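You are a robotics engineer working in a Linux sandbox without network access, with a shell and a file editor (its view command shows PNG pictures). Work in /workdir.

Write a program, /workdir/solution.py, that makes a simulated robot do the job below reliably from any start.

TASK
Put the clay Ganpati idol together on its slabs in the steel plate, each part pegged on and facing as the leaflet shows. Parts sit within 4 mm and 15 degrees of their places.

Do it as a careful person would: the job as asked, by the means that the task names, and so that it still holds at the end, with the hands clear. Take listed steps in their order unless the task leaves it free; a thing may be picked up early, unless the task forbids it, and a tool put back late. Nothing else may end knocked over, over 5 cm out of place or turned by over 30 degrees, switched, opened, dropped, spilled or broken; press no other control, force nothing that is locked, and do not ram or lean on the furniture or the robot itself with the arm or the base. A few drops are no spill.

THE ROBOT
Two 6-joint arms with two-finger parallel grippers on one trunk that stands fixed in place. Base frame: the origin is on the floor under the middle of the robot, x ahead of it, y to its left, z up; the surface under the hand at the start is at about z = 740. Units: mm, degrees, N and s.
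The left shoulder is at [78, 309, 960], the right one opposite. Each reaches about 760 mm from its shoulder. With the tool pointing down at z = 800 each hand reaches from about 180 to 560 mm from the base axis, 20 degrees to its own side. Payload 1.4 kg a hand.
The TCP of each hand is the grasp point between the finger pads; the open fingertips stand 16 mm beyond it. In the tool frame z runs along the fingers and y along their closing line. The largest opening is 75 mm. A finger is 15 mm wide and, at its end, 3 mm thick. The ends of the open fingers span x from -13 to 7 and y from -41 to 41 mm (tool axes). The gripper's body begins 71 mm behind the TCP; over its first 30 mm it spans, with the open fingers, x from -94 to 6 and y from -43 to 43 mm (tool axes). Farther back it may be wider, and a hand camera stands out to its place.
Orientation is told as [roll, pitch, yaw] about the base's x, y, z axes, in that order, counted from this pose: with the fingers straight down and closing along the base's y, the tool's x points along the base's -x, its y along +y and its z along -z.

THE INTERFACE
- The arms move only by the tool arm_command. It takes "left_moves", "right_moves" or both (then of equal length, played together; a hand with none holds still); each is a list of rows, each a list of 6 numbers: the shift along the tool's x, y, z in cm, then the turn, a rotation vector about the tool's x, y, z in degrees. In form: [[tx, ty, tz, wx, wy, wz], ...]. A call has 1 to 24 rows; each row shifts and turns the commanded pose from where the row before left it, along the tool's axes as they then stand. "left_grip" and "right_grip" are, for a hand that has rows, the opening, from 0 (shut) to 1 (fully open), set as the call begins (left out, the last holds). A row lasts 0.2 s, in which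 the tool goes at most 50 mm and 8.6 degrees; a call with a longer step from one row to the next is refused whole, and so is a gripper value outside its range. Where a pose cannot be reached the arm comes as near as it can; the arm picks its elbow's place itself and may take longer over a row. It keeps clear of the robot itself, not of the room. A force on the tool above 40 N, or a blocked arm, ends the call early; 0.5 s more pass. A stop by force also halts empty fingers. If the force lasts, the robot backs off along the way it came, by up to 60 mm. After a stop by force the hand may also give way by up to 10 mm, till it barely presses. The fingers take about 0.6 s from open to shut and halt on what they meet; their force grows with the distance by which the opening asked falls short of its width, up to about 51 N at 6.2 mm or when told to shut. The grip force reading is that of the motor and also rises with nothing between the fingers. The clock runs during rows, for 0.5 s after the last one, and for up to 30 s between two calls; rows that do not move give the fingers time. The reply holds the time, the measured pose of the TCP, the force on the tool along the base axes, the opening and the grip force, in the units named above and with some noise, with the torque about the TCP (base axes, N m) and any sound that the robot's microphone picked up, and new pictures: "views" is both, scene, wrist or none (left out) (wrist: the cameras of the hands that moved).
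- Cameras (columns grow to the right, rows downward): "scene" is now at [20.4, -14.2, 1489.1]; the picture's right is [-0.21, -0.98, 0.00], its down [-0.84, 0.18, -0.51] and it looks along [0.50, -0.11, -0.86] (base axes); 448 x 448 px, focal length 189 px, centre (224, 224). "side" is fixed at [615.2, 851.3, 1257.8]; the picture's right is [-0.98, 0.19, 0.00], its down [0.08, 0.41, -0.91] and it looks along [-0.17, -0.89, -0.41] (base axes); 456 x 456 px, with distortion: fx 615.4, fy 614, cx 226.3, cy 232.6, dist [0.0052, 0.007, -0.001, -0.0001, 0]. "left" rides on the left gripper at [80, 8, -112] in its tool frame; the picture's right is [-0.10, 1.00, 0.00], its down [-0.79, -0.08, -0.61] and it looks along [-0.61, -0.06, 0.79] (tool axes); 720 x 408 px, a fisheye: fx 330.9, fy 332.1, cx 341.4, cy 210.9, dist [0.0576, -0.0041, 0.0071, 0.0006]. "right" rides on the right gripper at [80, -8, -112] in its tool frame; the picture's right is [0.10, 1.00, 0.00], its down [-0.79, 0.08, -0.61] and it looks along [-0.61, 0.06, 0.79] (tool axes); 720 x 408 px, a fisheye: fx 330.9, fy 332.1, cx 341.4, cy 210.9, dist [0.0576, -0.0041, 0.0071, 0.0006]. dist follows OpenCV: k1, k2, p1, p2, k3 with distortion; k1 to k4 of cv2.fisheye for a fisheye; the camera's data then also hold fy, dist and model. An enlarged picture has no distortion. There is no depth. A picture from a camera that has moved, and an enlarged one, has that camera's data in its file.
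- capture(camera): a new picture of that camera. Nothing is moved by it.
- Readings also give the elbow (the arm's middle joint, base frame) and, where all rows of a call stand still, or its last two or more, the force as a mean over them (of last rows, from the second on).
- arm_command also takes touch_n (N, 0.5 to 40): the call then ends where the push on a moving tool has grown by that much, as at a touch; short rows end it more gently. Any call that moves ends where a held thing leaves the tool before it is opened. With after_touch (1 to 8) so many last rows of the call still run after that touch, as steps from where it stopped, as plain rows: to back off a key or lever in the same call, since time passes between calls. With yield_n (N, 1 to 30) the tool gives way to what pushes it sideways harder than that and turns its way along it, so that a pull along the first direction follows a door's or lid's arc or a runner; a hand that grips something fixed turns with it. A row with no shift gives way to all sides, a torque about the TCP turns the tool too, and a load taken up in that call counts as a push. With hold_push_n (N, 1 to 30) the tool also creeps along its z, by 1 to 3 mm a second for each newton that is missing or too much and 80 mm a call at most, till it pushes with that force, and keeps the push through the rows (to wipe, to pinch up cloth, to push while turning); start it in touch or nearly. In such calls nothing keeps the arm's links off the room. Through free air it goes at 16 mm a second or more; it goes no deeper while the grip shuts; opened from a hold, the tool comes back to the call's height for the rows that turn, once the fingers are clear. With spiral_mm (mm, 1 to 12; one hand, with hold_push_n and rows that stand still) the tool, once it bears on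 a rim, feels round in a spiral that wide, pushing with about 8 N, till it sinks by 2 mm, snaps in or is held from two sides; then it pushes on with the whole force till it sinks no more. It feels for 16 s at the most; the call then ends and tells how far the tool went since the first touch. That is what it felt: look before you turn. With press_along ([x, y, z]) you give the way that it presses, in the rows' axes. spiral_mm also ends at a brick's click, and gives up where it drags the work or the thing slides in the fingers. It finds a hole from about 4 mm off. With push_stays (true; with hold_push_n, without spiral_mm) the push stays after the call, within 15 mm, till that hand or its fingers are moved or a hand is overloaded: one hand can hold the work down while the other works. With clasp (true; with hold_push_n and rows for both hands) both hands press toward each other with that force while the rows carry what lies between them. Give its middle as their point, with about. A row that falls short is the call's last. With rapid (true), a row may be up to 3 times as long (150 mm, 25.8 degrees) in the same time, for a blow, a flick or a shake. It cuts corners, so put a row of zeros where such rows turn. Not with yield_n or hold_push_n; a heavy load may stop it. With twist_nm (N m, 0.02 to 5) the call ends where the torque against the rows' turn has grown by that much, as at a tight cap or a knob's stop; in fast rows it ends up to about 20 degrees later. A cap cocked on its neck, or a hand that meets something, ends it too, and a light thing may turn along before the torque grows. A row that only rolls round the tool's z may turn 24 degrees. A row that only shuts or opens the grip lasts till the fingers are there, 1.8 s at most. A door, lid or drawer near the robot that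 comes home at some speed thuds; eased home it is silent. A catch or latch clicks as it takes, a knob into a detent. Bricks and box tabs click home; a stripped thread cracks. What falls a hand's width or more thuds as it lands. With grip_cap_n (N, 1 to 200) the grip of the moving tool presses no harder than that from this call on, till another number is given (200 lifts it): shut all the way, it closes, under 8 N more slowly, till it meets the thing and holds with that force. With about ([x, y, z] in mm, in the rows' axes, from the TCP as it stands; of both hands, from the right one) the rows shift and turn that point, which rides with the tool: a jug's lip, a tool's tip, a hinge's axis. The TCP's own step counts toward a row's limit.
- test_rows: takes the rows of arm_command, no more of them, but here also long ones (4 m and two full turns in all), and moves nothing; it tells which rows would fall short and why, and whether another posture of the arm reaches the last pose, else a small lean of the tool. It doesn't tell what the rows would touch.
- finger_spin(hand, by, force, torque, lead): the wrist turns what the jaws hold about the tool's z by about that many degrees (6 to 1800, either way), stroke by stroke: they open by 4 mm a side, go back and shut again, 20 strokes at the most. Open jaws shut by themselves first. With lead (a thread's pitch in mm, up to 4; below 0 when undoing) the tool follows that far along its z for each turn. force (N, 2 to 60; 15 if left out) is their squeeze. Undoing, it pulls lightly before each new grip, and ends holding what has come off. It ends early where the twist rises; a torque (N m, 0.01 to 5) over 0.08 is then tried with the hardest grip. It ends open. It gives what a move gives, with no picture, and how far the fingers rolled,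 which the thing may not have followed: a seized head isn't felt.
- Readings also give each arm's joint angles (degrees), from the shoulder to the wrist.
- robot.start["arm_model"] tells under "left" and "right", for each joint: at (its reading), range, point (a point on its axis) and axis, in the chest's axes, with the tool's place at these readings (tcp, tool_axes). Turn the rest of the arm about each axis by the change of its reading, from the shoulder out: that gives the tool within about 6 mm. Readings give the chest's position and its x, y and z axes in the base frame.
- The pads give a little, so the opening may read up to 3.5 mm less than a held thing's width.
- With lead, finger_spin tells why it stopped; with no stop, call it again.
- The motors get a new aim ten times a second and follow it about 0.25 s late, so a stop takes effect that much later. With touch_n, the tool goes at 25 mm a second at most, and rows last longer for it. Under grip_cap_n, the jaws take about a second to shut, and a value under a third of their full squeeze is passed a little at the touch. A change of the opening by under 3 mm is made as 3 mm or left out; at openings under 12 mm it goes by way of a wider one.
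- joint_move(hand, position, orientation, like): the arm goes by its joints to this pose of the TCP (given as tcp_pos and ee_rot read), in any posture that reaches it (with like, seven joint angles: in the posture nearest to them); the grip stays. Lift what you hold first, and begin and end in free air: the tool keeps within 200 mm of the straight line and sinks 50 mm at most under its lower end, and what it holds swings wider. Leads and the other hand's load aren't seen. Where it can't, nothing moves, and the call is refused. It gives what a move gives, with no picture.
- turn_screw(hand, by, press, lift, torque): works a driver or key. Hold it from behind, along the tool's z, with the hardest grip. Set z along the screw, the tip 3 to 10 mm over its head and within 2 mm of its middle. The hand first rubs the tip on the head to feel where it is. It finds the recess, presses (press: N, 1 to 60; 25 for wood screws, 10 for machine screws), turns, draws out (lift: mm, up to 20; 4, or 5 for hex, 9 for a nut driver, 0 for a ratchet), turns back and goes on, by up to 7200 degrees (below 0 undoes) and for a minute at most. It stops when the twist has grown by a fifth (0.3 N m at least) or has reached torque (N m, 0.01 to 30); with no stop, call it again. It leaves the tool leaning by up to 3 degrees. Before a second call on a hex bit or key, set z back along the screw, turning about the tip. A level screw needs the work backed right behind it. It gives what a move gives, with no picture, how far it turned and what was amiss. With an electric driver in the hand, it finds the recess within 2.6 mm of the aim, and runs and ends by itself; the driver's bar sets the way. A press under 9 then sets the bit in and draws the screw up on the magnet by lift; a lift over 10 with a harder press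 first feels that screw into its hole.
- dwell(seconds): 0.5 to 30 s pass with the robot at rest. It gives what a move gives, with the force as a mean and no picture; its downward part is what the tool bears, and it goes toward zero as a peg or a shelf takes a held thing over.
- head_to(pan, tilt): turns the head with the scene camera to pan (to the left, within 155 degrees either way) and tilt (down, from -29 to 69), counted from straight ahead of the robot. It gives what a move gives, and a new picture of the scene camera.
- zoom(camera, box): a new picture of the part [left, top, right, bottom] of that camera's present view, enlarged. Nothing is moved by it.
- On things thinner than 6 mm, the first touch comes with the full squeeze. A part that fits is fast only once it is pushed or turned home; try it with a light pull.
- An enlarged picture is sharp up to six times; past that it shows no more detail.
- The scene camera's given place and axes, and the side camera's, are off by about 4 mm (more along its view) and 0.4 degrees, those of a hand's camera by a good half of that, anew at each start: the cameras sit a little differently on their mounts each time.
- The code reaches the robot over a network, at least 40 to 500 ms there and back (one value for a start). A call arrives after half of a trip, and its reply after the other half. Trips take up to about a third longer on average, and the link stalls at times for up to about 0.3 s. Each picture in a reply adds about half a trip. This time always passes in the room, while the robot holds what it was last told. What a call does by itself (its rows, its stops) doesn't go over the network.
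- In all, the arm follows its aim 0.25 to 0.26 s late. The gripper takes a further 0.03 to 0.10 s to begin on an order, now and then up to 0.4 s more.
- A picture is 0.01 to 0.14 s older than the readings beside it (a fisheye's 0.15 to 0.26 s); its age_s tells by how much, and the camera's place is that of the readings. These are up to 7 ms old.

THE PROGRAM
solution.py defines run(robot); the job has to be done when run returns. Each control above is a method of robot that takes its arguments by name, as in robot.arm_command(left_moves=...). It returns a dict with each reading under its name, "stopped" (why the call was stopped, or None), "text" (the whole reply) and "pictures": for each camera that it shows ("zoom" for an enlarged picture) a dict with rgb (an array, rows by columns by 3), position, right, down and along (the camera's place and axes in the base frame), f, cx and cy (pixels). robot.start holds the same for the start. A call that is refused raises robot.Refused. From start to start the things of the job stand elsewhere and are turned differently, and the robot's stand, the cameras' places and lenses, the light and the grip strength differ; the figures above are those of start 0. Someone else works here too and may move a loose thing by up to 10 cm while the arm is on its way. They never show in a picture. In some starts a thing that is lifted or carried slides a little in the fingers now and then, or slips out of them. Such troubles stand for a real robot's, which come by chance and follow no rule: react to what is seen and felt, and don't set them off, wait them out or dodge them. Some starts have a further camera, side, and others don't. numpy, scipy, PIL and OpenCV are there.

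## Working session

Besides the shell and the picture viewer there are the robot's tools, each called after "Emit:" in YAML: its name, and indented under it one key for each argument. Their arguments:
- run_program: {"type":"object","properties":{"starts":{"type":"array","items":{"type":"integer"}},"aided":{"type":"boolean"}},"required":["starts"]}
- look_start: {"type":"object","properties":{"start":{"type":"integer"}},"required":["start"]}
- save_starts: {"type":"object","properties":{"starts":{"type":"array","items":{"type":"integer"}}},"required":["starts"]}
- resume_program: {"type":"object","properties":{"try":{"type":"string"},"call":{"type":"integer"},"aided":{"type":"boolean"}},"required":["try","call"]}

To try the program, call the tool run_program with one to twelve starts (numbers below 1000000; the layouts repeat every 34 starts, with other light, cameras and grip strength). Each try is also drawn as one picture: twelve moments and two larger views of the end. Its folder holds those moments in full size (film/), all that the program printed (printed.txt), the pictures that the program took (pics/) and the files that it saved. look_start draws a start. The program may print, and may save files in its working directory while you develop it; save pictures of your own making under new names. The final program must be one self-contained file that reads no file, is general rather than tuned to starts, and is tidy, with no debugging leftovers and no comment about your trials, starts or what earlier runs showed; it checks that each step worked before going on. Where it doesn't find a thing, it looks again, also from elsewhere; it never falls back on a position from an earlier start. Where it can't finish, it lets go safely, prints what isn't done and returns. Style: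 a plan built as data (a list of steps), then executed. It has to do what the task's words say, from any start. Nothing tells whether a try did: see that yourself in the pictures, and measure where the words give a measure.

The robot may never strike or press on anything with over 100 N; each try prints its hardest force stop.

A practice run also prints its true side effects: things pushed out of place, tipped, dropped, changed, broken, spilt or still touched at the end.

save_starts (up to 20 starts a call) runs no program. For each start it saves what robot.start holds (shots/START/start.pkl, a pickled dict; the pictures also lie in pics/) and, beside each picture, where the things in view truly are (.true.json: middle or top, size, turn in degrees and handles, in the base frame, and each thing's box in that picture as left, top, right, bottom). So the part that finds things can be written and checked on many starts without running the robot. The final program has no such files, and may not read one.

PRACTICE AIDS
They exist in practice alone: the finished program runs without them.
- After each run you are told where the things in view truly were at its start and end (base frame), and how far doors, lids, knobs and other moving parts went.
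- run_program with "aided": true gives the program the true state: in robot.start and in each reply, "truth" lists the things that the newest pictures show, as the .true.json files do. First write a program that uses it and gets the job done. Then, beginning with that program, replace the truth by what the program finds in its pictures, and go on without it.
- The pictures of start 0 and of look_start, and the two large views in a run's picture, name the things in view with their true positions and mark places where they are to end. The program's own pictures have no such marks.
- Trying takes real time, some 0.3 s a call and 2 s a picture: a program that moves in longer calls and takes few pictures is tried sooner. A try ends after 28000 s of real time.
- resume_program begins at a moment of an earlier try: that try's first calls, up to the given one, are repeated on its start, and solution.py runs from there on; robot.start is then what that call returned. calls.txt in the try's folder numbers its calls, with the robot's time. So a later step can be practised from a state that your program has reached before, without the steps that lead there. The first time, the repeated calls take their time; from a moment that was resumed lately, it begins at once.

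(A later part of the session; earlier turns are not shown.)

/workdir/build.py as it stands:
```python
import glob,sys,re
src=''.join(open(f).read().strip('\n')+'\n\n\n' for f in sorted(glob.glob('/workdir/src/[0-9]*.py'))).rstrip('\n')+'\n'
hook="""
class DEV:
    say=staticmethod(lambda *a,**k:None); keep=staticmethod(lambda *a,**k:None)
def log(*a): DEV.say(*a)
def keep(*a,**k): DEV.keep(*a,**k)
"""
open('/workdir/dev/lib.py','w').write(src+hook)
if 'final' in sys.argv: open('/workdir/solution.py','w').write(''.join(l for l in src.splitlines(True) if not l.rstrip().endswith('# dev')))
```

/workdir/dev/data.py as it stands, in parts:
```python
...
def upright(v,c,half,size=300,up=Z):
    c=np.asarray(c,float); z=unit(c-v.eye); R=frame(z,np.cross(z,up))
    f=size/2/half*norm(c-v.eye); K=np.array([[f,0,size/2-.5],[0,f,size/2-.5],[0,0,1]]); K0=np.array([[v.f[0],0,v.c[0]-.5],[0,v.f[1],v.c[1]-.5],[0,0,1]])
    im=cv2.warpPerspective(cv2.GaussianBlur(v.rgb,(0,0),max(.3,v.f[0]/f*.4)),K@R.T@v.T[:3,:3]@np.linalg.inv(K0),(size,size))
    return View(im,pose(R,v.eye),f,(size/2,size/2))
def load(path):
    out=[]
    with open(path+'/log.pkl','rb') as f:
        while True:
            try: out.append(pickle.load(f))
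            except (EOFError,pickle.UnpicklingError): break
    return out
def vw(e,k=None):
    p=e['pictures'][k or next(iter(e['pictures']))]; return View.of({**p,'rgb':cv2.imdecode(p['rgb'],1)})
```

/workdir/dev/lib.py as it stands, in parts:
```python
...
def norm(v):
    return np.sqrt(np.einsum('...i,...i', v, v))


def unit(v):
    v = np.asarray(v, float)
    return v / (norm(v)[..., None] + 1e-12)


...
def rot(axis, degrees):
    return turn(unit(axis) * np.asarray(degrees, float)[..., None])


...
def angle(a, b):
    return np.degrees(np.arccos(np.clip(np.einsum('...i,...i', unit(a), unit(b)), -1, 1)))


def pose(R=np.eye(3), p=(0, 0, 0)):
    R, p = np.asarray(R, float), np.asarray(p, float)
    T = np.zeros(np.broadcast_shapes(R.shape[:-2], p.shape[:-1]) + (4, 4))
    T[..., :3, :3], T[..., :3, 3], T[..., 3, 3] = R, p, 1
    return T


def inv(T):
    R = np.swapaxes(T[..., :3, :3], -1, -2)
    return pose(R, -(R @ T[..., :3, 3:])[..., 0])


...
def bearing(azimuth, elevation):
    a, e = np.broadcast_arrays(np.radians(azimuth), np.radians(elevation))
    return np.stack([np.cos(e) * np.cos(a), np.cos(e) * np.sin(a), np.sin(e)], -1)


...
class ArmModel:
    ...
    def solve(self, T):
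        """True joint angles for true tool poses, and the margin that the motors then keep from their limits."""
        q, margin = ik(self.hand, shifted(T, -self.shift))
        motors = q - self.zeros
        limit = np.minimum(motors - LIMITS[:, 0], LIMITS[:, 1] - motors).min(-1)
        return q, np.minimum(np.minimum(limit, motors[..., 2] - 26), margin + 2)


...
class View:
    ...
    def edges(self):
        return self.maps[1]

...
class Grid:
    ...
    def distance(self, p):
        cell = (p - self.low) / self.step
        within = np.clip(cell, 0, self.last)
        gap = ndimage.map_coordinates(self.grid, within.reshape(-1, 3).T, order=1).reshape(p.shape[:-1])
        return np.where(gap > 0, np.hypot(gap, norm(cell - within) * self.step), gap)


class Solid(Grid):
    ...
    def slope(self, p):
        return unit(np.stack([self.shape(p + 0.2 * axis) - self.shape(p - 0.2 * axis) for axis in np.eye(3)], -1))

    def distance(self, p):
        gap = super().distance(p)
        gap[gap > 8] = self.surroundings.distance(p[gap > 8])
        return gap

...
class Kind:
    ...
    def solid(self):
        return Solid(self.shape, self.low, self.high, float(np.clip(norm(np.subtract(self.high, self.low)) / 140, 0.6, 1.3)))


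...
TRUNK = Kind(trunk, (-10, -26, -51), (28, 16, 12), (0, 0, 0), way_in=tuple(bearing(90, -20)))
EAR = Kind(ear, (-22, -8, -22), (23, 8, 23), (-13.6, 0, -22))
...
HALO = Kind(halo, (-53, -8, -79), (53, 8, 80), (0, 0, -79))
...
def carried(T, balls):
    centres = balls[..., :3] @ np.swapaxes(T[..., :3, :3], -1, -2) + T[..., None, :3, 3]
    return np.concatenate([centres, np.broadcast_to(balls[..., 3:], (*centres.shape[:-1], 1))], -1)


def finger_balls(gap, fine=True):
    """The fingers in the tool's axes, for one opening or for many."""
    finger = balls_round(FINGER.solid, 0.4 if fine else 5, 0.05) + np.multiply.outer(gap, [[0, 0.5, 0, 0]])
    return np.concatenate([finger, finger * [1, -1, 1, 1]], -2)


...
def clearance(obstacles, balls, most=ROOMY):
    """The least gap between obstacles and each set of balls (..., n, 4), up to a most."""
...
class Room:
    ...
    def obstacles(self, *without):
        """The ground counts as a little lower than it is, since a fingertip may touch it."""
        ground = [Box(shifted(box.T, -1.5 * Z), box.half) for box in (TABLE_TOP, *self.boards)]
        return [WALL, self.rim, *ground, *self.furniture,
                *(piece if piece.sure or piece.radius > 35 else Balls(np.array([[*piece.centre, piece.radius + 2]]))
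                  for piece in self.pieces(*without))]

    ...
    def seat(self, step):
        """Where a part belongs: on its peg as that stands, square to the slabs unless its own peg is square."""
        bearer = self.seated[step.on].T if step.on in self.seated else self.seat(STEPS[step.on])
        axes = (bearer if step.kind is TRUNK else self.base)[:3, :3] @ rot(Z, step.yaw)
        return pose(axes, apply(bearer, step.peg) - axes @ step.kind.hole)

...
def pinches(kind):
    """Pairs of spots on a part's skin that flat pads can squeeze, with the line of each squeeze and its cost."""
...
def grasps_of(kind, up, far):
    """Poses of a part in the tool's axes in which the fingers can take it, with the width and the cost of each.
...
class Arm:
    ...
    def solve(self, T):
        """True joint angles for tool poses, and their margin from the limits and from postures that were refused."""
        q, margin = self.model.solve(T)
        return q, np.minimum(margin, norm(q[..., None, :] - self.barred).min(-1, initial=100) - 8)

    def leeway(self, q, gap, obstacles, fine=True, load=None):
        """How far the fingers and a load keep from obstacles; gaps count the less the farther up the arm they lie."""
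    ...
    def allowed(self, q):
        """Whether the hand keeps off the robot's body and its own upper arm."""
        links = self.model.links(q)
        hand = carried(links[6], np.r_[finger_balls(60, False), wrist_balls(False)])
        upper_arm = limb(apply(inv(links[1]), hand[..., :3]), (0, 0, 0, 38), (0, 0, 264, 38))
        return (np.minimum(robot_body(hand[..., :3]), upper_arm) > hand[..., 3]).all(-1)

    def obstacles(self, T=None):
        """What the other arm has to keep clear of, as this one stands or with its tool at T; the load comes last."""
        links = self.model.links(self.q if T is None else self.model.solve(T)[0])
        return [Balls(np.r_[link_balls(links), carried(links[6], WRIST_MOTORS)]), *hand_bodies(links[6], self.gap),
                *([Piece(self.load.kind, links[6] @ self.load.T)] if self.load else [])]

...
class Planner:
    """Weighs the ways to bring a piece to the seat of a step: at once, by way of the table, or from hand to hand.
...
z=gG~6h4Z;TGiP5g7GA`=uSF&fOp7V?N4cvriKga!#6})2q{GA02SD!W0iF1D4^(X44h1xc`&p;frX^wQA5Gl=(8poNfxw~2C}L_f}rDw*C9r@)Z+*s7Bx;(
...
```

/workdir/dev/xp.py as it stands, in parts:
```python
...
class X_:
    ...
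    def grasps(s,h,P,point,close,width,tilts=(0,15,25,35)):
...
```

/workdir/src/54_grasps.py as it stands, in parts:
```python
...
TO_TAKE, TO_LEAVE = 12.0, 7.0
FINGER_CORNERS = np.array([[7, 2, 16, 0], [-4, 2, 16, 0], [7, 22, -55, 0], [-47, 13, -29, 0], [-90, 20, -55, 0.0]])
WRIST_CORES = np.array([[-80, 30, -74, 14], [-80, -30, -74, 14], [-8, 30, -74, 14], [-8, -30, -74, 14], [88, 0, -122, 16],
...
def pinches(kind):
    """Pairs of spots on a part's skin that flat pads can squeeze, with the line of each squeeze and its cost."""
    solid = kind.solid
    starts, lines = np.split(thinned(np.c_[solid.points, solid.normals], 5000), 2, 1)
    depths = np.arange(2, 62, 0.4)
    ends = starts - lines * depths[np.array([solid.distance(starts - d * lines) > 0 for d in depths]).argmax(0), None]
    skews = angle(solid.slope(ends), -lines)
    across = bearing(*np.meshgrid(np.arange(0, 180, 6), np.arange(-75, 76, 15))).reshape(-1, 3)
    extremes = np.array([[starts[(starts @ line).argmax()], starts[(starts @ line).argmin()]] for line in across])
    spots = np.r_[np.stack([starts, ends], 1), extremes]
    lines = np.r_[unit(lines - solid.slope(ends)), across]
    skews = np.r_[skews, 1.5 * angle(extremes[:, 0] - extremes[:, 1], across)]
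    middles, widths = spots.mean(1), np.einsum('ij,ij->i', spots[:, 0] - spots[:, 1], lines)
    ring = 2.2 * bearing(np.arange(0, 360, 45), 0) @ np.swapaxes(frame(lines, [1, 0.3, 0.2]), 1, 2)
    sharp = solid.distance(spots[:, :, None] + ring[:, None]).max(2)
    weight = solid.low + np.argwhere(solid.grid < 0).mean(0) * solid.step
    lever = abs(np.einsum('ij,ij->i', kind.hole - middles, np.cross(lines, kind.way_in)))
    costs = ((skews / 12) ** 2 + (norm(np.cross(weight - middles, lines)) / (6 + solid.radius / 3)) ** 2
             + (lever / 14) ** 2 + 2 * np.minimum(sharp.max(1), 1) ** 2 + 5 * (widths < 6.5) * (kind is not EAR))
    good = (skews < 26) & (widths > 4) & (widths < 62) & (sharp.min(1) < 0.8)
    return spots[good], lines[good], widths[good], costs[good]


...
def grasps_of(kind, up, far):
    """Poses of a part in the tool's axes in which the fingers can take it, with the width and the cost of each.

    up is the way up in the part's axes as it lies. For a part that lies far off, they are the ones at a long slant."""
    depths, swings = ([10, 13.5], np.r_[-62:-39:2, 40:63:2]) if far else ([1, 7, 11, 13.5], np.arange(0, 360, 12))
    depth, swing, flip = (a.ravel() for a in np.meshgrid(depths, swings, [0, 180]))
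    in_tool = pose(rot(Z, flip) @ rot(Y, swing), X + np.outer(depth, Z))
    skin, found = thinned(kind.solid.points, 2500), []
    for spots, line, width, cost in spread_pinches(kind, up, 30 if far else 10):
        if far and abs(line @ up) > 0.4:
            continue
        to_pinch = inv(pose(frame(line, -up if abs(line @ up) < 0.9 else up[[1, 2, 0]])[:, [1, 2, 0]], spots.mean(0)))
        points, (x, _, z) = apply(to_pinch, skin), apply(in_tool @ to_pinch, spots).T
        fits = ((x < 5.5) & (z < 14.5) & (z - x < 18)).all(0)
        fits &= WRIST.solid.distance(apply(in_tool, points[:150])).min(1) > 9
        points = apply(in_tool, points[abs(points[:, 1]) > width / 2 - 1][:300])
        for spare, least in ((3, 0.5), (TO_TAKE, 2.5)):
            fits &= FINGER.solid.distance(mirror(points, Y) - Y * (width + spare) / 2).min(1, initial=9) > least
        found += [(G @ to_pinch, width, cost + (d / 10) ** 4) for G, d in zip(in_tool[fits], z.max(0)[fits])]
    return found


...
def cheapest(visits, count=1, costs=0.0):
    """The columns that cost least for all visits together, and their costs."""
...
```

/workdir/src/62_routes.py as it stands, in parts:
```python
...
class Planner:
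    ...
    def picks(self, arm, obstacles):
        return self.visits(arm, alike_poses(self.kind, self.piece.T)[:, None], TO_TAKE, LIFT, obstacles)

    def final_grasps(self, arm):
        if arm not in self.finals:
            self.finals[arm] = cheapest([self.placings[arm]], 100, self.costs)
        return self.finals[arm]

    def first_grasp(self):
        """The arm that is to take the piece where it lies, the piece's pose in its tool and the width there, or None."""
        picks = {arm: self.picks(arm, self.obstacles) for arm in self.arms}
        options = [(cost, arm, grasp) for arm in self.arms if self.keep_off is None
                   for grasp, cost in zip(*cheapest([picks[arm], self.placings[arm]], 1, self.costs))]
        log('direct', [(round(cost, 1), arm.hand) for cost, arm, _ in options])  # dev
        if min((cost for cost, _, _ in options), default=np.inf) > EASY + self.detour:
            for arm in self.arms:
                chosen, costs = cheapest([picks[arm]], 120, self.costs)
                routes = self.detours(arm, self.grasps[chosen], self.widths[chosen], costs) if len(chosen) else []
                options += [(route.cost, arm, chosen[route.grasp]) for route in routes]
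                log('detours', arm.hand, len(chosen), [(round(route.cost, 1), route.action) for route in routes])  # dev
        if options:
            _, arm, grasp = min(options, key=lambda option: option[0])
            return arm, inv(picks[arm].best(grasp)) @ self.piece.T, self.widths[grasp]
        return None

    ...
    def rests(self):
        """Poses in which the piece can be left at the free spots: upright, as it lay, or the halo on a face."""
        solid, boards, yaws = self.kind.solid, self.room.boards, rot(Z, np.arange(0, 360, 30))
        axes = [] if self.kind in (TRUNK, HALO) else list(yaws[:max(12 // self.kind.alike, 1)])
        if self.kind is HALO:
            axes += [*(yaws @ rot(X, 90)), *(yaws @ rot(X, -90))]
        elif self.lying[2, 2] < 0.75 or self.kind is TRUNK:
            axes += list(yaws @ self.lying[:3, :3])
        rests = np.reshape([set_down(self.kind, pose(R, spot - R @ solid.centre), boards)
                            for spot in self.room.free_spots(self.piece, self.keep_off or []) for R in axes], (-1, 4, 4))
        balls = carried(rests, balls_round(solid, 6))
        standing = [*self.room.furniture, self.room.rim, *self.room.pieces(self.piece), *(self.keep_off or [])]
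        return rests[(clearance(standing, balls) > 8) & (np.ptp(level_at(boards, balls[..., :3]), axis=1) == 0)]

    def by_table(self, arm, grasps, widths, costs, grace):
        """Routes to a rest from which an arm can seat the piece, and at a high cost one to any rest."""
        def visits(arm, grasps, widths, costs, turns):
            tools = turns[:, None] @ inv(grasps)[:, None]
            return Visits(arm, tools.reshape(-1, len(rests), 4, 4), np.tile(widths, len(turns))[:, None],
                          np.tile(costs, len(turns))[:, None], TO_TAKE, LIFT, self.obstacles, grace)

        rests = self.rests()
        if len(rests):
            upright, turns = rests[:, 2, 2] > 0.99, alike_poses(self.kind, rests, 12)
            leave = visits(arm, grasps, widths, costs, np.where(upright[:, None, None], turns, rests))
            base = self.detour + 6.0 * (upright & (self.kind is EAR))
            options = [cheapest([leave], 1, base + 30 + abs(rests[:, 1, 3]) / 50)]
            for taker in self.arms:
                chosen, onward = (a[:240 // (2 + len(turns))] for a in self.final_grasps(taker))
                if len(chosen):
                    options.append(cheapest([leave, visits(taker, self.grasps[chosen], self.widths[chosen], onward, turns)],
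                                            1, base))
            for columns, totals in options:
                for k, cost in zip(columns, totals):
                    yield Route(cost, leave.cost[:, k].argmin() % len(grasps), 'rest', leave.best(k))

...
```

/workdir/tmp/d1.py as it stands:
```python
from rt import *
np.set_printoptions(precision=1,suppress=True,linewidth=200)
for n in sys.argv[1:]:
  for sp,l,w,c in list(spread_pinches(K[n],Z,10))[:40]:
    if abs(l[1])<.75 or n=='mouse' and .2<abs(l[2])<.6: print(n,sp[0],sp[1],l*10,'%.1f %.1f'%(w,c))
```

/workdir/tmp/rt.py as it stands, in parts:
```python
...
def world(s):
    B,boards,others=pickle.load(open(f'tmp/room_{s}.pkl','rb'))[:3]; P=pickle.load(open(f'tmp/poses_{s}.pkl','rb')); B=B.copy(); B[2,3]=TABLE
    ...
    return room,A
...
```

```bash
cd /workdir; python - <<'E'
def sub(f,a,b):
    s=open(f).read(); assert s.count(a)==1,(f,a,s.count(a)); open(f,'w').write(s.replace(a,b))
f='src/54_grasps.py'
sub(f,"lines = np.r_[unit(lines - solid.slope(ends)), across]","lines = np.r_[lines, across]")
sub(f,'''    depths, swings = ([10, 13.5], np.r_[-62:-39:2, 40:63:2]) if far else ([1, 7, 11, 13.5], np.arange(0, 360, 12))
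    depth, swing, flip = (a.ravel() for a in np.meshgrid(depths, swings, [0, 180]))
    in_tool = pose(rot(Z, flip) @ rot(Y, swing), X + np.outer(depth, Z))
''','''    swing, flip = (a.ravel() for a in np.meshgrid(np.r_[-62:-39:2, 40:63:2] if far else np.arange(0, 360, 12), [0, 180]))
    in_tool = pose((rot(Z, flip) @ rot(Y, swing))[:, None], ON_THE_PAD[2:4] if far else ON_THE_PAD).reshape(-1, 4, 4)
''')
sub(f,"cost + (d / 10) ** 4) for G, d in zip(in_tool[fits], z.max(0)[fits])]","cost + edge) for G, edge in zip(in_tool[fits], edges[fits])]")
sub(f,"        fits = ((x < 5.5) & (z < 14.5) & (z - x < 18)).all(0)\n","        fits = ((x < 5.5) & (z < 14.5) & (z - x < 18)).all(0)\n        edges = (np.maximum(z / 10, x / 4.4).max(0)) ** 4\n")
sub(f,"FINGER_CORNERS =","ON_THE_PAD = np.array([[1, 0, 1], [1, 0, 7], [1, 0, 11], [1, 0, 13.5], [5, 0, 9]])\nFINGER_CORNERS =")
open(f,'a').write('''

def varied(visits, grasps, costs, count):
    """The cheapest of the grasps for a visit, leaving out those that are much like a cheaper one; and their costs."""
    costs, chosen, totals = costs.copy(), [], []
    places = inv(grasps)[:, :3, 3]
    while len(chosen) < count and len((batch := cheapest([visits], 30, costs))[0]):
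        for k, total in zip(*batch):
            if np.isfinite(costs[k]):
                chosen, totals = chosen + [k], totals + [total]
                costs[(np.einsum('ijk,jk', grasps[:, :3, :3], grasps[k, :3, :3]) > 2.9) & (norm(places - places[k]) < 10)] = np.inf
    return np.array(chosen, int), np.array(totals)
''')
f='src/62_routes.py'
sub(f,"cheapest([self.placings[arm]], 100, self.costs)","varied(self.placings[arm], self.grasps, self.costs, 70)")
sub(f,"cheapest([picks[arm]], 120, self.costs)","varied(picks[arm], self.grasps, self.costs, 70)")
sub(f,'''        axes = [] if self.kind in (TRUNK, HALO) else list(yaws[:max(12 // self.kind.alike, 1)])
        if self.kind is HALO:
            axes += [*(yaws @ rot(X, 90)), *(yaws @ rot(X, -90))]
        elif self.lying''','''        axes = [] if self.kind is TRUNK else list(yaws[:max(12 // self.kind.alike, 1)])
        if self.lying''')
sub(f,"upright, as it lay, or the halo on a face.","upright, or as it lay.")
sub(f,"(self.kind is EAR))","(self.kind in (EAR, HALO)))")
E
python build.py; python tmp/d4.py 0 13; python tmp/d4.py 10 13; python tmp/d4.py 15 8 10 11; python tmp/d4.py 17 9;  python tmp/d4.py 3 8 12
```

```text
mouse [298.4 223.3 761.5] tilt 0 yaw -162 2869
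   pick left ik 58 ok 34 {'other': 18, 'f:Box': 5, 'w:Box': 1}
      g1.8 p0.2 c1.6 tcp [1.6 0.6 7.5] y [ 0. -1. -0.] z [-0.2  0.  -1. ] w18
      g1.6 p0.4 c1.8 tcp [-0.8  0.6  7.3] y [ 0. -1. -0.] z [ 0.4  0.  -0.9] w18
   place left ik 5 ok 1 {'w:trunk*': 3, 'w:Box': 1}
      g7.2 p0.8 c2.1 tcp [-7.5 -2.8  7.6] y [-0.3  1.   0. ] z [ 0.7  0.2 -0.7] w18
   pick right ik 28 ok 3 {'other': 16, 'w:Box': 2, 'f:Box': 7}
      g4.9 p0.8 c1.5 tcp [ 6.7  4.9 11.3] y [ 0.  -1.   0.3] z [-0.2 -0.3 -0.9] w19
      g6.6 p1.0 c0.2 tcp [-9.6  0.7 13.3] y [ 0.4 -0.9  0.1] z [-0.3 -0.2 -0.9] w13
   place right ik 45 ok 4 {'f:open_arm*': 29, 'w:trunk*': 5, 'w:blessing_arm*': 2, 'f:trunk*': 2, 'f:Balls': 1, 'other': 1, 'f:Box': 1}
      g7.2 p0.3 c1.6 tcp [-4.7 -2.1  9.7] y [ 0.3 -1.  -0. ] z [ 0.4  0.2 -0.9] w18
      g7.2 p0.2 c2.3 tcp [-2.2 -1.4 10.8] y [ 0.3 -1.  -0. ] z [ 0.2  0.1 -1. ] w18
mouse [430.1 124.3 761.5] tilt 0 yaw -83 2866
   pick left ik 62 ok 58 {'f:Box': 2, 'w:Box': 2}
      g1.6 p0.3 c1.3 tcp [1.1 0.6 8.1] y [-0.  1.  0.] z [ 0.4  0.  -0.9] w18
      g1.6 p0.5 c1.5 tcp [-1.   0.6  7.2] y [-0.  1.  0.] z [ 0.6  0.  -0.8] w18
   place left ik 5 ok 1 {'w:trunk*': 2, 'other': 1, 'w:Box': 1}
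      g7.2 p0.8 c2.1 tcp [-7.6 -2.8  7.6] y [-0.3  1.   0. ] z [ 0.7  0.2 -0.7] w18
   pick right ik 16 ok 16 {}
      g1.8 p0.8 c0.7 tcp [8.  0.6 7.4] y [ 0. -1. -0.] z [-0.7  0.  -0.7] w18
      g1.8 p0.5 c1.0 tcp [5.9 0.6 7.9] y [ 0. -1. -0.] z [-0.6  0.  -0.8] w18
   place right ik 45 ok 4 {'w:trunk*': 4, 'f:open_arm*': 30, 'w:blessing_arm*': 2, 'f:trunk*': 2, 'f:Balls': 1, 'other': 2}
      g7.2 p0.3 c1.6 tcp [-4.7 -2.1  9.7] y [ 0.3 -1.  -0. ] z [ 0.4  0.2 -0.9] w18
      g7.2 p0.2 c2.3 tcp [-2.2 -1.4 10.8] y [ 0.3 -1.  -0. ] z [ 0.2  0.1 -1. ] w18
head [723.3 237.9 767. ] tilt 0 yaw 112 10586
   pick left ik 56 ok 1 {'f:furn1': 17, 'w:furn1': 35, 'f:trunk': 2, 'w:Box': 1}
      g7.7 p1.7 c2.4 tcp [-4.7  1.4  7.1] y [ 0.8 -0.4  0.4] z [-0.1 -0.8 -0.6] w46
   place left ik 726 ok 339 {'f:chest*': 56, 'other': 3, 'f:blessing_arm*': 1}
      g0.6 p0.6 c0.4 tcp [-1.   0.1 -2. ] y [-0.9  0.4 -0. ] z [ 0.3  0.5 -0.8] w46
      g1.0 p0.6 c0.0 tcp [-1.2  0.5 -1.8] y [-0.7  0.7  0. ] z [ 0.4  0.4 -0.8] w46
   pick right ik 0 ok 0 {}
   place right ik 1229 ok 333 {'f:chest*': 58, 'other': 2}
      g0.6 p0.3 c0.4 tcp [ 0.4  1.3 -1.4] y [-0.9 -0.4  0. ] z [-0.2  0.4 -0.9] w46
      g0.6 p0.4 c0.4 tcp [-0.4  1.3 -1.4] y [-0.9  0.4 -0. ] z [ 0.2  0.4 -0.9] w46
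right ear [525.5 368.2 745.5] tilt 94 yaw 136 7370
   pick left ik 1 ok 0 {'f:Box': 1}
   place left ik 576 ok 346 {'f:head*': 20, 'f:chest*': 6, 'other': 15, 'f:blessing_arm*': 10, 'w:Box': 1, 'f:trunk*': 2}
      g2.2 p0.8 c0.0 tcp [ 2.1  0.1 20.5] y [ 0. -1.  0.] z [-0.7  0.  -0.7] w5
      g2.2 p1.1 c0.0 tcp [ 3.1  0.1 19.4] y [ 0. -1.  0.] z [-0.9  0.  -0.5] w5
   pick right ik 0 ok 0 {}
   place right ik 634 ok 166 {'f:head*': 59, 'f:chest*': 1}
      g1.3 p0.5 c0.0 tcp [1.1 0.1 3.7] y [0. 1. 0.] z [ 0.4  0.  -0.9] w5
      g1.5 p0.6 c0.0 tcp [-1.4  0.1  9.2] y [0. 1. 0.] z [ 0.4  0.  -0.9] w5
left ear [ 553.  -478.1  773.6] tilt 7 yaw 112 7760
   pick left ik 0 ok 0 {}
   place left ik 285 ok 64 {'f:head*': 58, 'other': 2}
      g2.0 p1.1 c0.2 tcp [-2.7  0.1 16.4] y [0. 1. 0.] z [ 0.8  0.  -0.6] w5
      g2.2 p1.1 c0.2 tcp [-7.6  0.1 19.8] y [0. 1. 0.] z [ 0.8  0.  -0.6] w5
   pick right ik 442 ok 308 {'other': 27, 'w:halo': 9, 'w:Box': 19, 'f:furn3': 5}
      g0.9 p0.5 c0.3 tcp [-14.1   0.2   2.9] y [-0.2 -1.   0. ] z [-0.5  0.1 -0.9] w14
      g1.0 p0.8 c0.0 tcp [-9.8  0.4  0.9] y [ 0.1 -1.   0. ] z [-0.7 -0.1 -0.8] w14
   place right ik 1373 ok 285 {'f:head*': 41, 'other': 10, 'f:chest*': 8, 'f:open_arm*': 1}
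      g1.3 p0.5 c0.1 tcp [1.7 0.1 3.3] y [ 0.  1. -0.] z [-0.1  0.  -1. ] w5
      g1.5 p0.4 c0.0 tcp [3.6 0.1 8.8] y [ 0.  1. -0.] z [-0.3  0.  -1. ] w5
trunk [692.2 145.1 758.8] tilt 101 yaw -10 6536
   pick left ik 0 ok 0 {}
   place left ik 59 ok 25 {'f:head*': 30, 'other': 2, 'w:Balls': 1, 'f:blessing_arm*': 1}
      g3.8 p2.5 c0.0 tcp [ 26.5 -26.5 -31.6] y [-0.5  0.6  0.7] z [ 0.1  0.8 -0.6] w9
      g3.8 p2.6 c0.0 tcp [ 24.7 -27.5 -32. ] y [-0.5  0.6  0.7] z [ 0.3  0.8 -0.5] w9
   pick right ik 0 ok 0 {}
   place right ik 352 ok 158 {'f:head*': 48, 'other': 4, 'f:chest*': 1, 'f:open_arm*': 7}
      g2.4 p2.3 c0.0 tcp [ 24.6 -25.  -34.1] y [-0.5  0.6  0.7] z [-0.1  0.8 -0.6] w9
      g4.3 p1.0 c0.0 tcp [ 29.8 -20.9 -31.1] y [-0.4  0.8  0.5] z [-0.3  0.4 -0.9] w9
head [724.   42.2 767. ] tilt 0 yaw 39 10587
   pick left ik 9 ok 3 {'w:Box': 5, 'other': 1}
      g6.5 p2.2 c0.7 tcp [-12.6   9.4   3. ] y [ 0.2  0.9 -0.5] z [ 0.7 -0.5 -0.6] w49
      g8.4 p2.1 c0.4 tcp [-14.2  10.6   4.4] y [ 0.2  0.9 -0.5] z [ 0.7 -0.5 -0.6] w49
   place left ik 131 ok 80 {'f:chest*': 28, 'f:blessing_arm*': 9, 'w:Balls': 8, 'other': 3, 'w:slabs*': 3}
      g0.5 p1.8 c0.0 tcp [ 0.4  2.3 -6.9] y [-0.5  0.9 -0. ] z [ 0.8  0.5 -0.3] w47
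      g0.8 p1.7 c0.0 tcp [-4.4 -0.6 -5.1] y [-0.5  0.9 -0. ] z [ 0.8  0.5 -0.3] w47
   pick right ik 0 ok 0 {}
   place right ik 1415 ok 333 {'f:chest*': 56, 'other': 1, 'f:blessing_arm*': 3}
      g0.6 p0.3 c0.4 tcp [-0.4  1.3 -1.4] y [-0.9  0.4 -0. ] z [ 0.2  0.4 -0.9] w46
      g0.6 p0.3 c0.4 tcp [ 0.4  1.3 -1.4] y [-0.9 -0.4  0. ] z [-0.2  0.4 -0.9] w46
crown [ 729.  -546.8  762. ] tilt 0 yaw 111 750
   pick left ik 0 ok 0 {}
   place left ik 138 ok 92 {'f:ear*': 40, 'w:ear*': 2, 'f:trunk*': 2, 'f:head*': 2}
      g0.4 p1.8 c0.4 tcp [ -0.2   0.6 -15.7] y [0.9 0.4 0. ] z [ 0.4 -0.9 -0.3] w44
      g0.4 p1.8 c0.4 tcp [  0.3  -0.5 -15.7] y [-0.9 -0.4 -0. ] z [-0.4  0.9 -0.3] w44
   pick right ik 0 ok 0 {}
   place right ik 1432 ok 311 {'other': 47, 'f:ear*': 13}
      g0.6 p0.3 c0.4 tcp [ -0.9   1.7 -10.1] y [0.9 0.4 0. ] z [ 0.2 -0.4 -0.9] w44
      g0.6 p0.3 c0.4 tcp [  0.8  -1.8 -10.1] y [-0.9 -0.4 -0. ] z [-0.2  0.4 -0.9] w44
```

```bash
cd /workdir; python - <<'E'
def sub(f,a,b):
    s=open(f).read(); assert s.count(a)==1,(f,a,s.count(a)); open(f,'w').write(s.replace(a,b))
f='src/54_grasps.py'
s=open(f).read(); a=s.index('    starts, lines = np.split'); b=s.index('    middles, widths = spots.mean')
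s=s[:a]+'''    random = np.random.default_rng(0)
    starts, normals = np.split(random.choice(np.c_[solid.points, solid.normals], 16000), 2, 1)
    lines = normals + random.normal(0, 0.1, normals.shape)
    lines[abs(lines[:, 2]) < 0.12, 2] = 0
    lines = unit(lines)
    ends = starts - 2 * lines
    for _ in range(24):
        ends += solid.distance(ends)[:, None] * lines
    across = bearing(*np.meshgrid(np.arange(0, 180, 6), np.arange(-75, 76, 15))).reshape(-1, 3)
    extremes = np.array([[starts[(starts @ line).argmax()], starts[(starts @ line).argmin()]] for line in across])
    skews = np.r_[angle(normals, lines) + angle(solid.slope(ends), -lines), 1.5 * angle(extremes[:, 0] - extremes[:, 1], across)]
    spots, lines = np.r_[np.stack([starts, ends], 1), extremes][skews < 28], np.r_[lines, across][skews < 28]
    skews = skews[skews < 28]
'''+s[b:]
s=s.replace("good = (skews < 26) & (widths > 4) & (widths < 62) & (sharp.min(1) < 0.8)","good = (widths > 4) & (widths < 63) & (sharp.min(1) < 1)")
s=s.replace("[5, 0, 9]])","[5, 0, 12]])").replace("ON_THE_PAD[2:4]","ON_THE_PAD[2:]")
s=s.replace("edges = (np.maximum(z / 10, x / 4.4).max(0)) ** 4","edges = (z.max(0) / 10) ** 4 + (np.maximum(x.max(0), 0) / 4.4) ** 4")
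open(f,'w').write(s)
E
python build.py; python tmp/d1.py mouse | awk '{print}' | grep -E '\[ *-?(9\.[0-9]|10\.) ' | head; python tmp/d4.py 0 13 | cut -c1-200;  python tmp/d4.py 15 10 | head -3; python tmp/d4.py 17 9 | head -4
```

```text
mouse [ 9.4 -5.3 -9.2] [5.5 3.5 7.8] [ 2.  -4.5 -8.7] 19.5 3.8
mouse [10.   7.5  3.6] [ 8.3 -9.8 -8.2] [2.7 8.2 5. ] 20.6 4.4
mouse [ 9.5  8.9 -5.5] [ 3.7 -8.3 -0.1] [ 3.1  9.1 -2.8] 18.9 4.5
mouse [-9.1 -0.4  8.8] [-3.6  2.4 -9.5] [-2.9 -1.4  9.5] 19.3 4.8
mouse [298.4 223.3 761.5] tilt 0 yaw -162 3172
   pick left ik 62 ok 33 {'f:Box': 10, 'other': 18, 'w:Box': 1}
      g1.6 p0.4 c1.8 tcp [-1.   0.8  7.3] y [-0. -1. -0.] z [ 0.4 -0.  -0.9] w18
      g3.5 p0.1 c0.3 tcp [ 3.4  0.7 11.1] y [-0. -1.  0.] z [-0.  0. -1.] w18
   place left ik 4 ok 1 {'w:trunk*': 2, 'w:Box': 1}
      g6.1 p0.8 c4.9 tcp [-4.5 -1.9  7.4] y [-0.3  1.   0. ] z [ 0.7  0.2 -0.7] w19
   pick right ik 33 ok 2 {'other': 20, 'w:Box': 1, 'f:Box': 10}
      g8.7 p0.6 c0.0 tcp [-7.8  2.4 16.2] y [ 0.4 -0.9  0.2] z [-0.3 -0.3 -0.9] w13
      g11.1 p3.4 c2.2 tcp [16.3  9.3  5.9] y [ 0.2  0.5 -0.8] z [-0.2 -0.8 -0.6] w19
   place right ik 60 ok 4 {'f:open_arm*': 45, 'w:trunk*': 6, 'w:blessing_arm*': 2, 'f:Balls': 2, 'other': 1}
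      g6.1 p0.3 c3.3 tcp [-1.7 -1.1  9.5] y [ 0.3 -1.   0. ] z [ 0.4  0.1 -0.9] w19
      g6.1 p1.8 c4.9 tcp [-4.5 -1.9  7.4] y [-0.3  1.   0. ] z [ 0.7  0.2 -0.7] w19
right ear [525.5 368.2 745.5] tilt 94 yaw 136 10419
   pick left ik 3 ok 1 {'f:Box': 2}
      g7.4 p1.5 c1.5 tcp [ -1.4 -12.5  -4.9] y [-0.7  0.1 -0.7] z [-0.4  0.8  0.4] w52
trunk [692.2 145.1 758.8] tilt 101 yaw -10 9542
   pick left ik 6 ok 1 {'w:ear': 4, 'other': 1}
      g11.6 p2.5 c3.1 tcp [-5.4 22.9 -8.4] y [ 0.  -0.3 -0.9] z [ 0.7 -0.7  0.2] w5
   place left ik 116 ok 60 {'f:head*': 41, 'other': 6, 'w:Balls': 6, 'w:blessing_arm*': 1, 'w:Box': 1, 'f:open_arm*': 1}
```

```bash
cd /workdir; cat > tmp/d1.py <<'E'
from rt import *
np.set_printoptions(precision=1,suppress=True,linewidth=200)
sp,l,w,c=pinches(MOUSE); k=np.flatnonzero(w>33); k=k[np.argsort(c[k])][:8]
for i in k: print(sp[i,0],sp[i,1],l[i]*10,'%.1f %.1f'%(w[i],c[i]))
g=[x for x in grasps_of(MOUSE,Z,False) if x[1]>33]; print(len(g))
room,A=world(0)
for st in PLAN[:13]:
    c=[p for p in room.loose if p.kind is st.kind]; p=c[0]; room.loose.remove(p); p.T=room.seat(st); room.seated[st.name]=p
S=room.seat(PLAN[13]); p=[p for p in room.loose if p.kind is MOUSE][0]; ob=room.obstacles(p); a=A[1]
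for G,w,c in g:
    T=S@inv(G); zz=(inv(room.base)@T)[:3,2]
    if zz[1]>.5 and zz[2]<-.5 and T[2,0]<0:
        q,m=a.solve(T); f=carried(T,finger_balls(w+7)); gs=[clearance([o],f) for o in ob]; o=ob[np.argmin(gs)]
        print(zz*10,inv(G)[:3,3],'%.1f m%.0f gap %.1f'%(c,m,min(gs)),o.kind.shape.__name__ if isinstance(o,Piece) else type(o).__name__,'%.1f'%a.leeway(q,w+7,ob),a.allowed(q))
E
python tmp/d1.py | head -40
```

```text
[-20.2   0.8   4.9] [21.3 -2.8 -8.3] [-8.6  0.9  5. ] 42.6 4.5
116
[-3.4  6.3 -7. ] [ 1.2 -0.8 -0.5] 5.2 m28 gap -9.1 slabs -9.1 True
[-3.4  6.3 -7. ] [ 3.3 -4.6  3.7] 6.4 m27 gap -8.9 slabs -8.9 True
[-2.6  7.7 -5.8] [ 1.2 -1.1 -0.5] 5.8 m19 gap -9.1 slabs -9.1 True
[-2.6  7.7 -5.8] [ 2.8 -5.8  3. ] 6.8 m18 gap -9.1 slabs -9.1 True
[-2.6  7.7 -5.8] [ 3.8 -8.9  5.3] 9.5 m17 gap -8.5 slabs -8.5 True
```

```bash
cd /workdir; python - <<'E'
def sub(f,a,b):
    s=open(f).read(); assert s.count(a)==1,(f,a,s.count(a)); open(f,'w').write(s.replace(a,b))
f='src/54_grasps.py'
sub(f,"    extremes = np.array([[starts[(starts @ line).argmax()], starts[(starts @ line).argmin()]] for line in across])\n",
"    upper = starts[starts[:, 2] > starts[:, 2].min() + 5]\n    extremes = np.array([upper[[(upper @ line).argmax(), (upper @ line).argmin()]] for line in across])\n")
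E
python build.py; python tmp/d1.py | head -30
```

```text
[18.6  0.8 -4.2] [-20.5   0.8   4.2] [ 9.7  0.  -2.6] 39.9 2.1
[-20.5   0.8   4.2] [18.5  0.2 -4.2] [-9.6  1.   2.6] 39.7 2.5
[18.6  0.8 -4.2] [-20.4   0.2   4.2] [ 9.6  1.  -2.6] 39.7 2.5
[18.8  0.8 -2.4] [-20.5   0.8   3.6] [10.  0.  0.] 39.3 3.2
[18.4  2.  -4.2] [-20.4   0.2   4.2] [ 9.4  2.  -2.6] 39.2 3.4
[-20.4   1.3   4.2] [18.5 -0.4 -4.2] [-9.4  2.   2.6] 39.2 3.4
[18.8  1.4 -2.4] [-20.4   0.2   3.6] [9.9 1.  0. ] 39.1 3.5
[-20.5   0.8   3.6] [18.8  0.2 -2.4] [-9.9  1.   0. ] 39.1 3.6
40
```

```bash
cd /workdir
grep -n "def " dev/xp.py; sed -n '/def survey/,/^def [a-z]*(/p;/def calib/,/return/p' dev/xp.py | head -60; sed -n '/def draw/,$p' dev/lab2.py | head -20; cat dev/mont.py; sed -n 1,69p src/44_outlines.py | grep -n "def "; python - <<'E'
import sys; sys.path.insert(0,'/workdir/dev')
from data import *
L=load('runs/012_start5') if __import__('os').path.exists('runs/012_start5') else load(sorted(__import__('glob').glob('runs/012*'))[0])
print({(e['_args']['box'][2]-e['_args']['box'][0],vw(e).rgb.shape[0]) for e in L[:400] if e['_name']=='zoom'})
e=[e for e in L if e['_name']=='arm_command'][-1]; print([k for k in e if not k.startswith('right')]); print(e['text'][:300])
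E
```

```text
6:def balls(a,q):
10:    def __init__(s,robot,seed=0):
13:    def ok(s,h,q,low=None):
24:    def route(s,h,q,tries=300):
26:        def line(a,b): return np.linspace(a,b,int(abs(a-b).max()/3)+2)[1:]
31:    def go(s,h,T,tries=300,**k):
37:    def line(s,h,T,**k):
39:    def park(s,h):
42:    def cams(s,h,target,n,dist,el,axis=None,cone=90):
47:    def calibrate(s,n=9):
60:    def part(s,i):
62:    def settle(s,h,T,n=4,tol=.5,gain=.85):
70:    def grasps(s,h,P,point,close,width,tilts=(0,15,25,35)):
80:    def pick(s,h,i,cap=20):
    def calibrate(s,n=9):
        S=[]; s.r.tag='cal'
        for h in HANDS: s.park(h)
        for h in HANDS:
            a=s.arm[h]; k=0
            for T in s.cams(h,s.base[:3,3]+[0,0,25],4000,(190,400 if h=='left' else 320),(22,88)):
                if not s.go(h,T,tries=20,still=3): continue
                v=a.look(s.base[:3,3]+[0,0,25],125); m=match_base_pegs(v,s.base,50)
                if m: S.append(Sighting(h,v,a.posture,*m)); k+=1
                if k>=n: break
            s.park(h)
        M={h:s.arm[h].model for h in HANDS}; B,_,miss=calibrate(S,M,s.base,np.eye(4)); s.W=B@inv(s.base); s.base=B
        s.r.say('cal',miss); s.r.mark(errors={h:M[h].errors for h in HANDS},W=s.W,base=B)
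    def part(s,i):
        t=s.truth[i]; return s.W@pose(rot(Z,t['yaw']),t['centre'])
def draw(sh,names=None,size=None):
    im=sh.picture.rgb.copy(); k=(size or im.shape[1])/im.shape[1]; im=cv2.resize(im,None,fx=k,fy=k,interpolation=cv2.INTER_AREA if k<1 else cv2.INTER_LINEAR)
    for n in sh.rims:
        if names is None or n in names:
            _,_,uv,d=sh.traced(n); m,s=nearest_edges(sh.picture,uv,d,.9)
            for p,a in zip(uv,(s>.2)&(abs(m)<.8)): cv2.circle(im,tuple((p*k*16-8).astype(int)),11,(0,255,0) if a else (255,0,0),-1,cv2.LINE_AA,4)
    return im
import sys,cv2,numpy as np
def mont(ims,out='/workdir/tmp/a.png',cols=3,w=500,h=None,labels=None,rgb=False):
    h=h or w
    rows=(len(ims)+cols-1)//cols
    M=np.zeros((rows*h,cols*w,3),np.uint8)
    for i,im in enumerate(ims):
        if isinstance(im,str): im=cv2.imread(im)
        elif im.ndim==2: im=cv2.cvtColor(im.astype(np.uint8),cv2.COLOR_GRAY2BGR)
        elif rgb: im=im[...,::-1]
        s=min(w/im.shape[1],h/im.shape[0])
        im=cv2.resize(np.ascontiguousarray(im),(int(im.shape[1]*s),int(im.shape[0]*s)),interpolation=cv2.INTER_AREA if s<1 else cv2.INTER_CUBIC)
        if labels: cv2.putText(im,str(labels[i]),(3,14),0,.45,(0,255,255),1,cv2.LINE_AA)
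        M[(i//cols)*h:(i//cols)*h+im.shape[0],(i%cols)*w:(i%cols)*w+im.shape[1]]=im
    cv2.imwrite(out,M)
if __name__=='__main__':
    mont(sys.argv[3:],cols=int(sys.argv[1]),w=int(sys.argv[2]),labels=[f.split('/')[-1][:-4] for f in sys.argv[3:]])
8:def filters():
14:def clay_maps(rgb):
16:    def layer(x):
24:    def bent(x, layers=1):
30:    def halve(x):
47:def facings(ways):
53:def sample(image, uv):
58:def nearest_edges(view, uv, across, reach):
{(288, 720), (358, 720), (338, 720), (208, 720), (296, 720), (210, 720), (386, 720), (408, 720), (278, 720), (214, 720), (280, 720), (324, 720), (368, 720), (260, 720), (282, 720), (306, 720), (326, 720), (284, 720), (286, 720)}
['stopped', 'text', 't', 'left_tcp_pos', 'left_ee_rot', 'left_ft_force', 'left_torque', 'left_finger_gap', 'left_finger_force', 'left_joint angles', 'left_elbow', 'chest position', 'chest axes', 'head pan, tilt', 'truth', 'pictures', '_name', '_args', '_tag', '_n']
t: 488.2
left_tcp_pos: [21.5, 522.7, 1013.0]
left_ee_rot: [-0.1, -10.5, 100.1]
left_ft_force: [0.4, -0.2, 0.3]
left_torque: [0.0, 0.02, -0.02]
left_finger_gap: 74.9
left_finger_force: 0.1
left_joint angles: [-99.9, -9.6, 0.0, 105.0, 74.1, 89.9, 0.2]
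left_elbow: [63.8, 276.0, 1220.1]
right_tcp_pos: [
```

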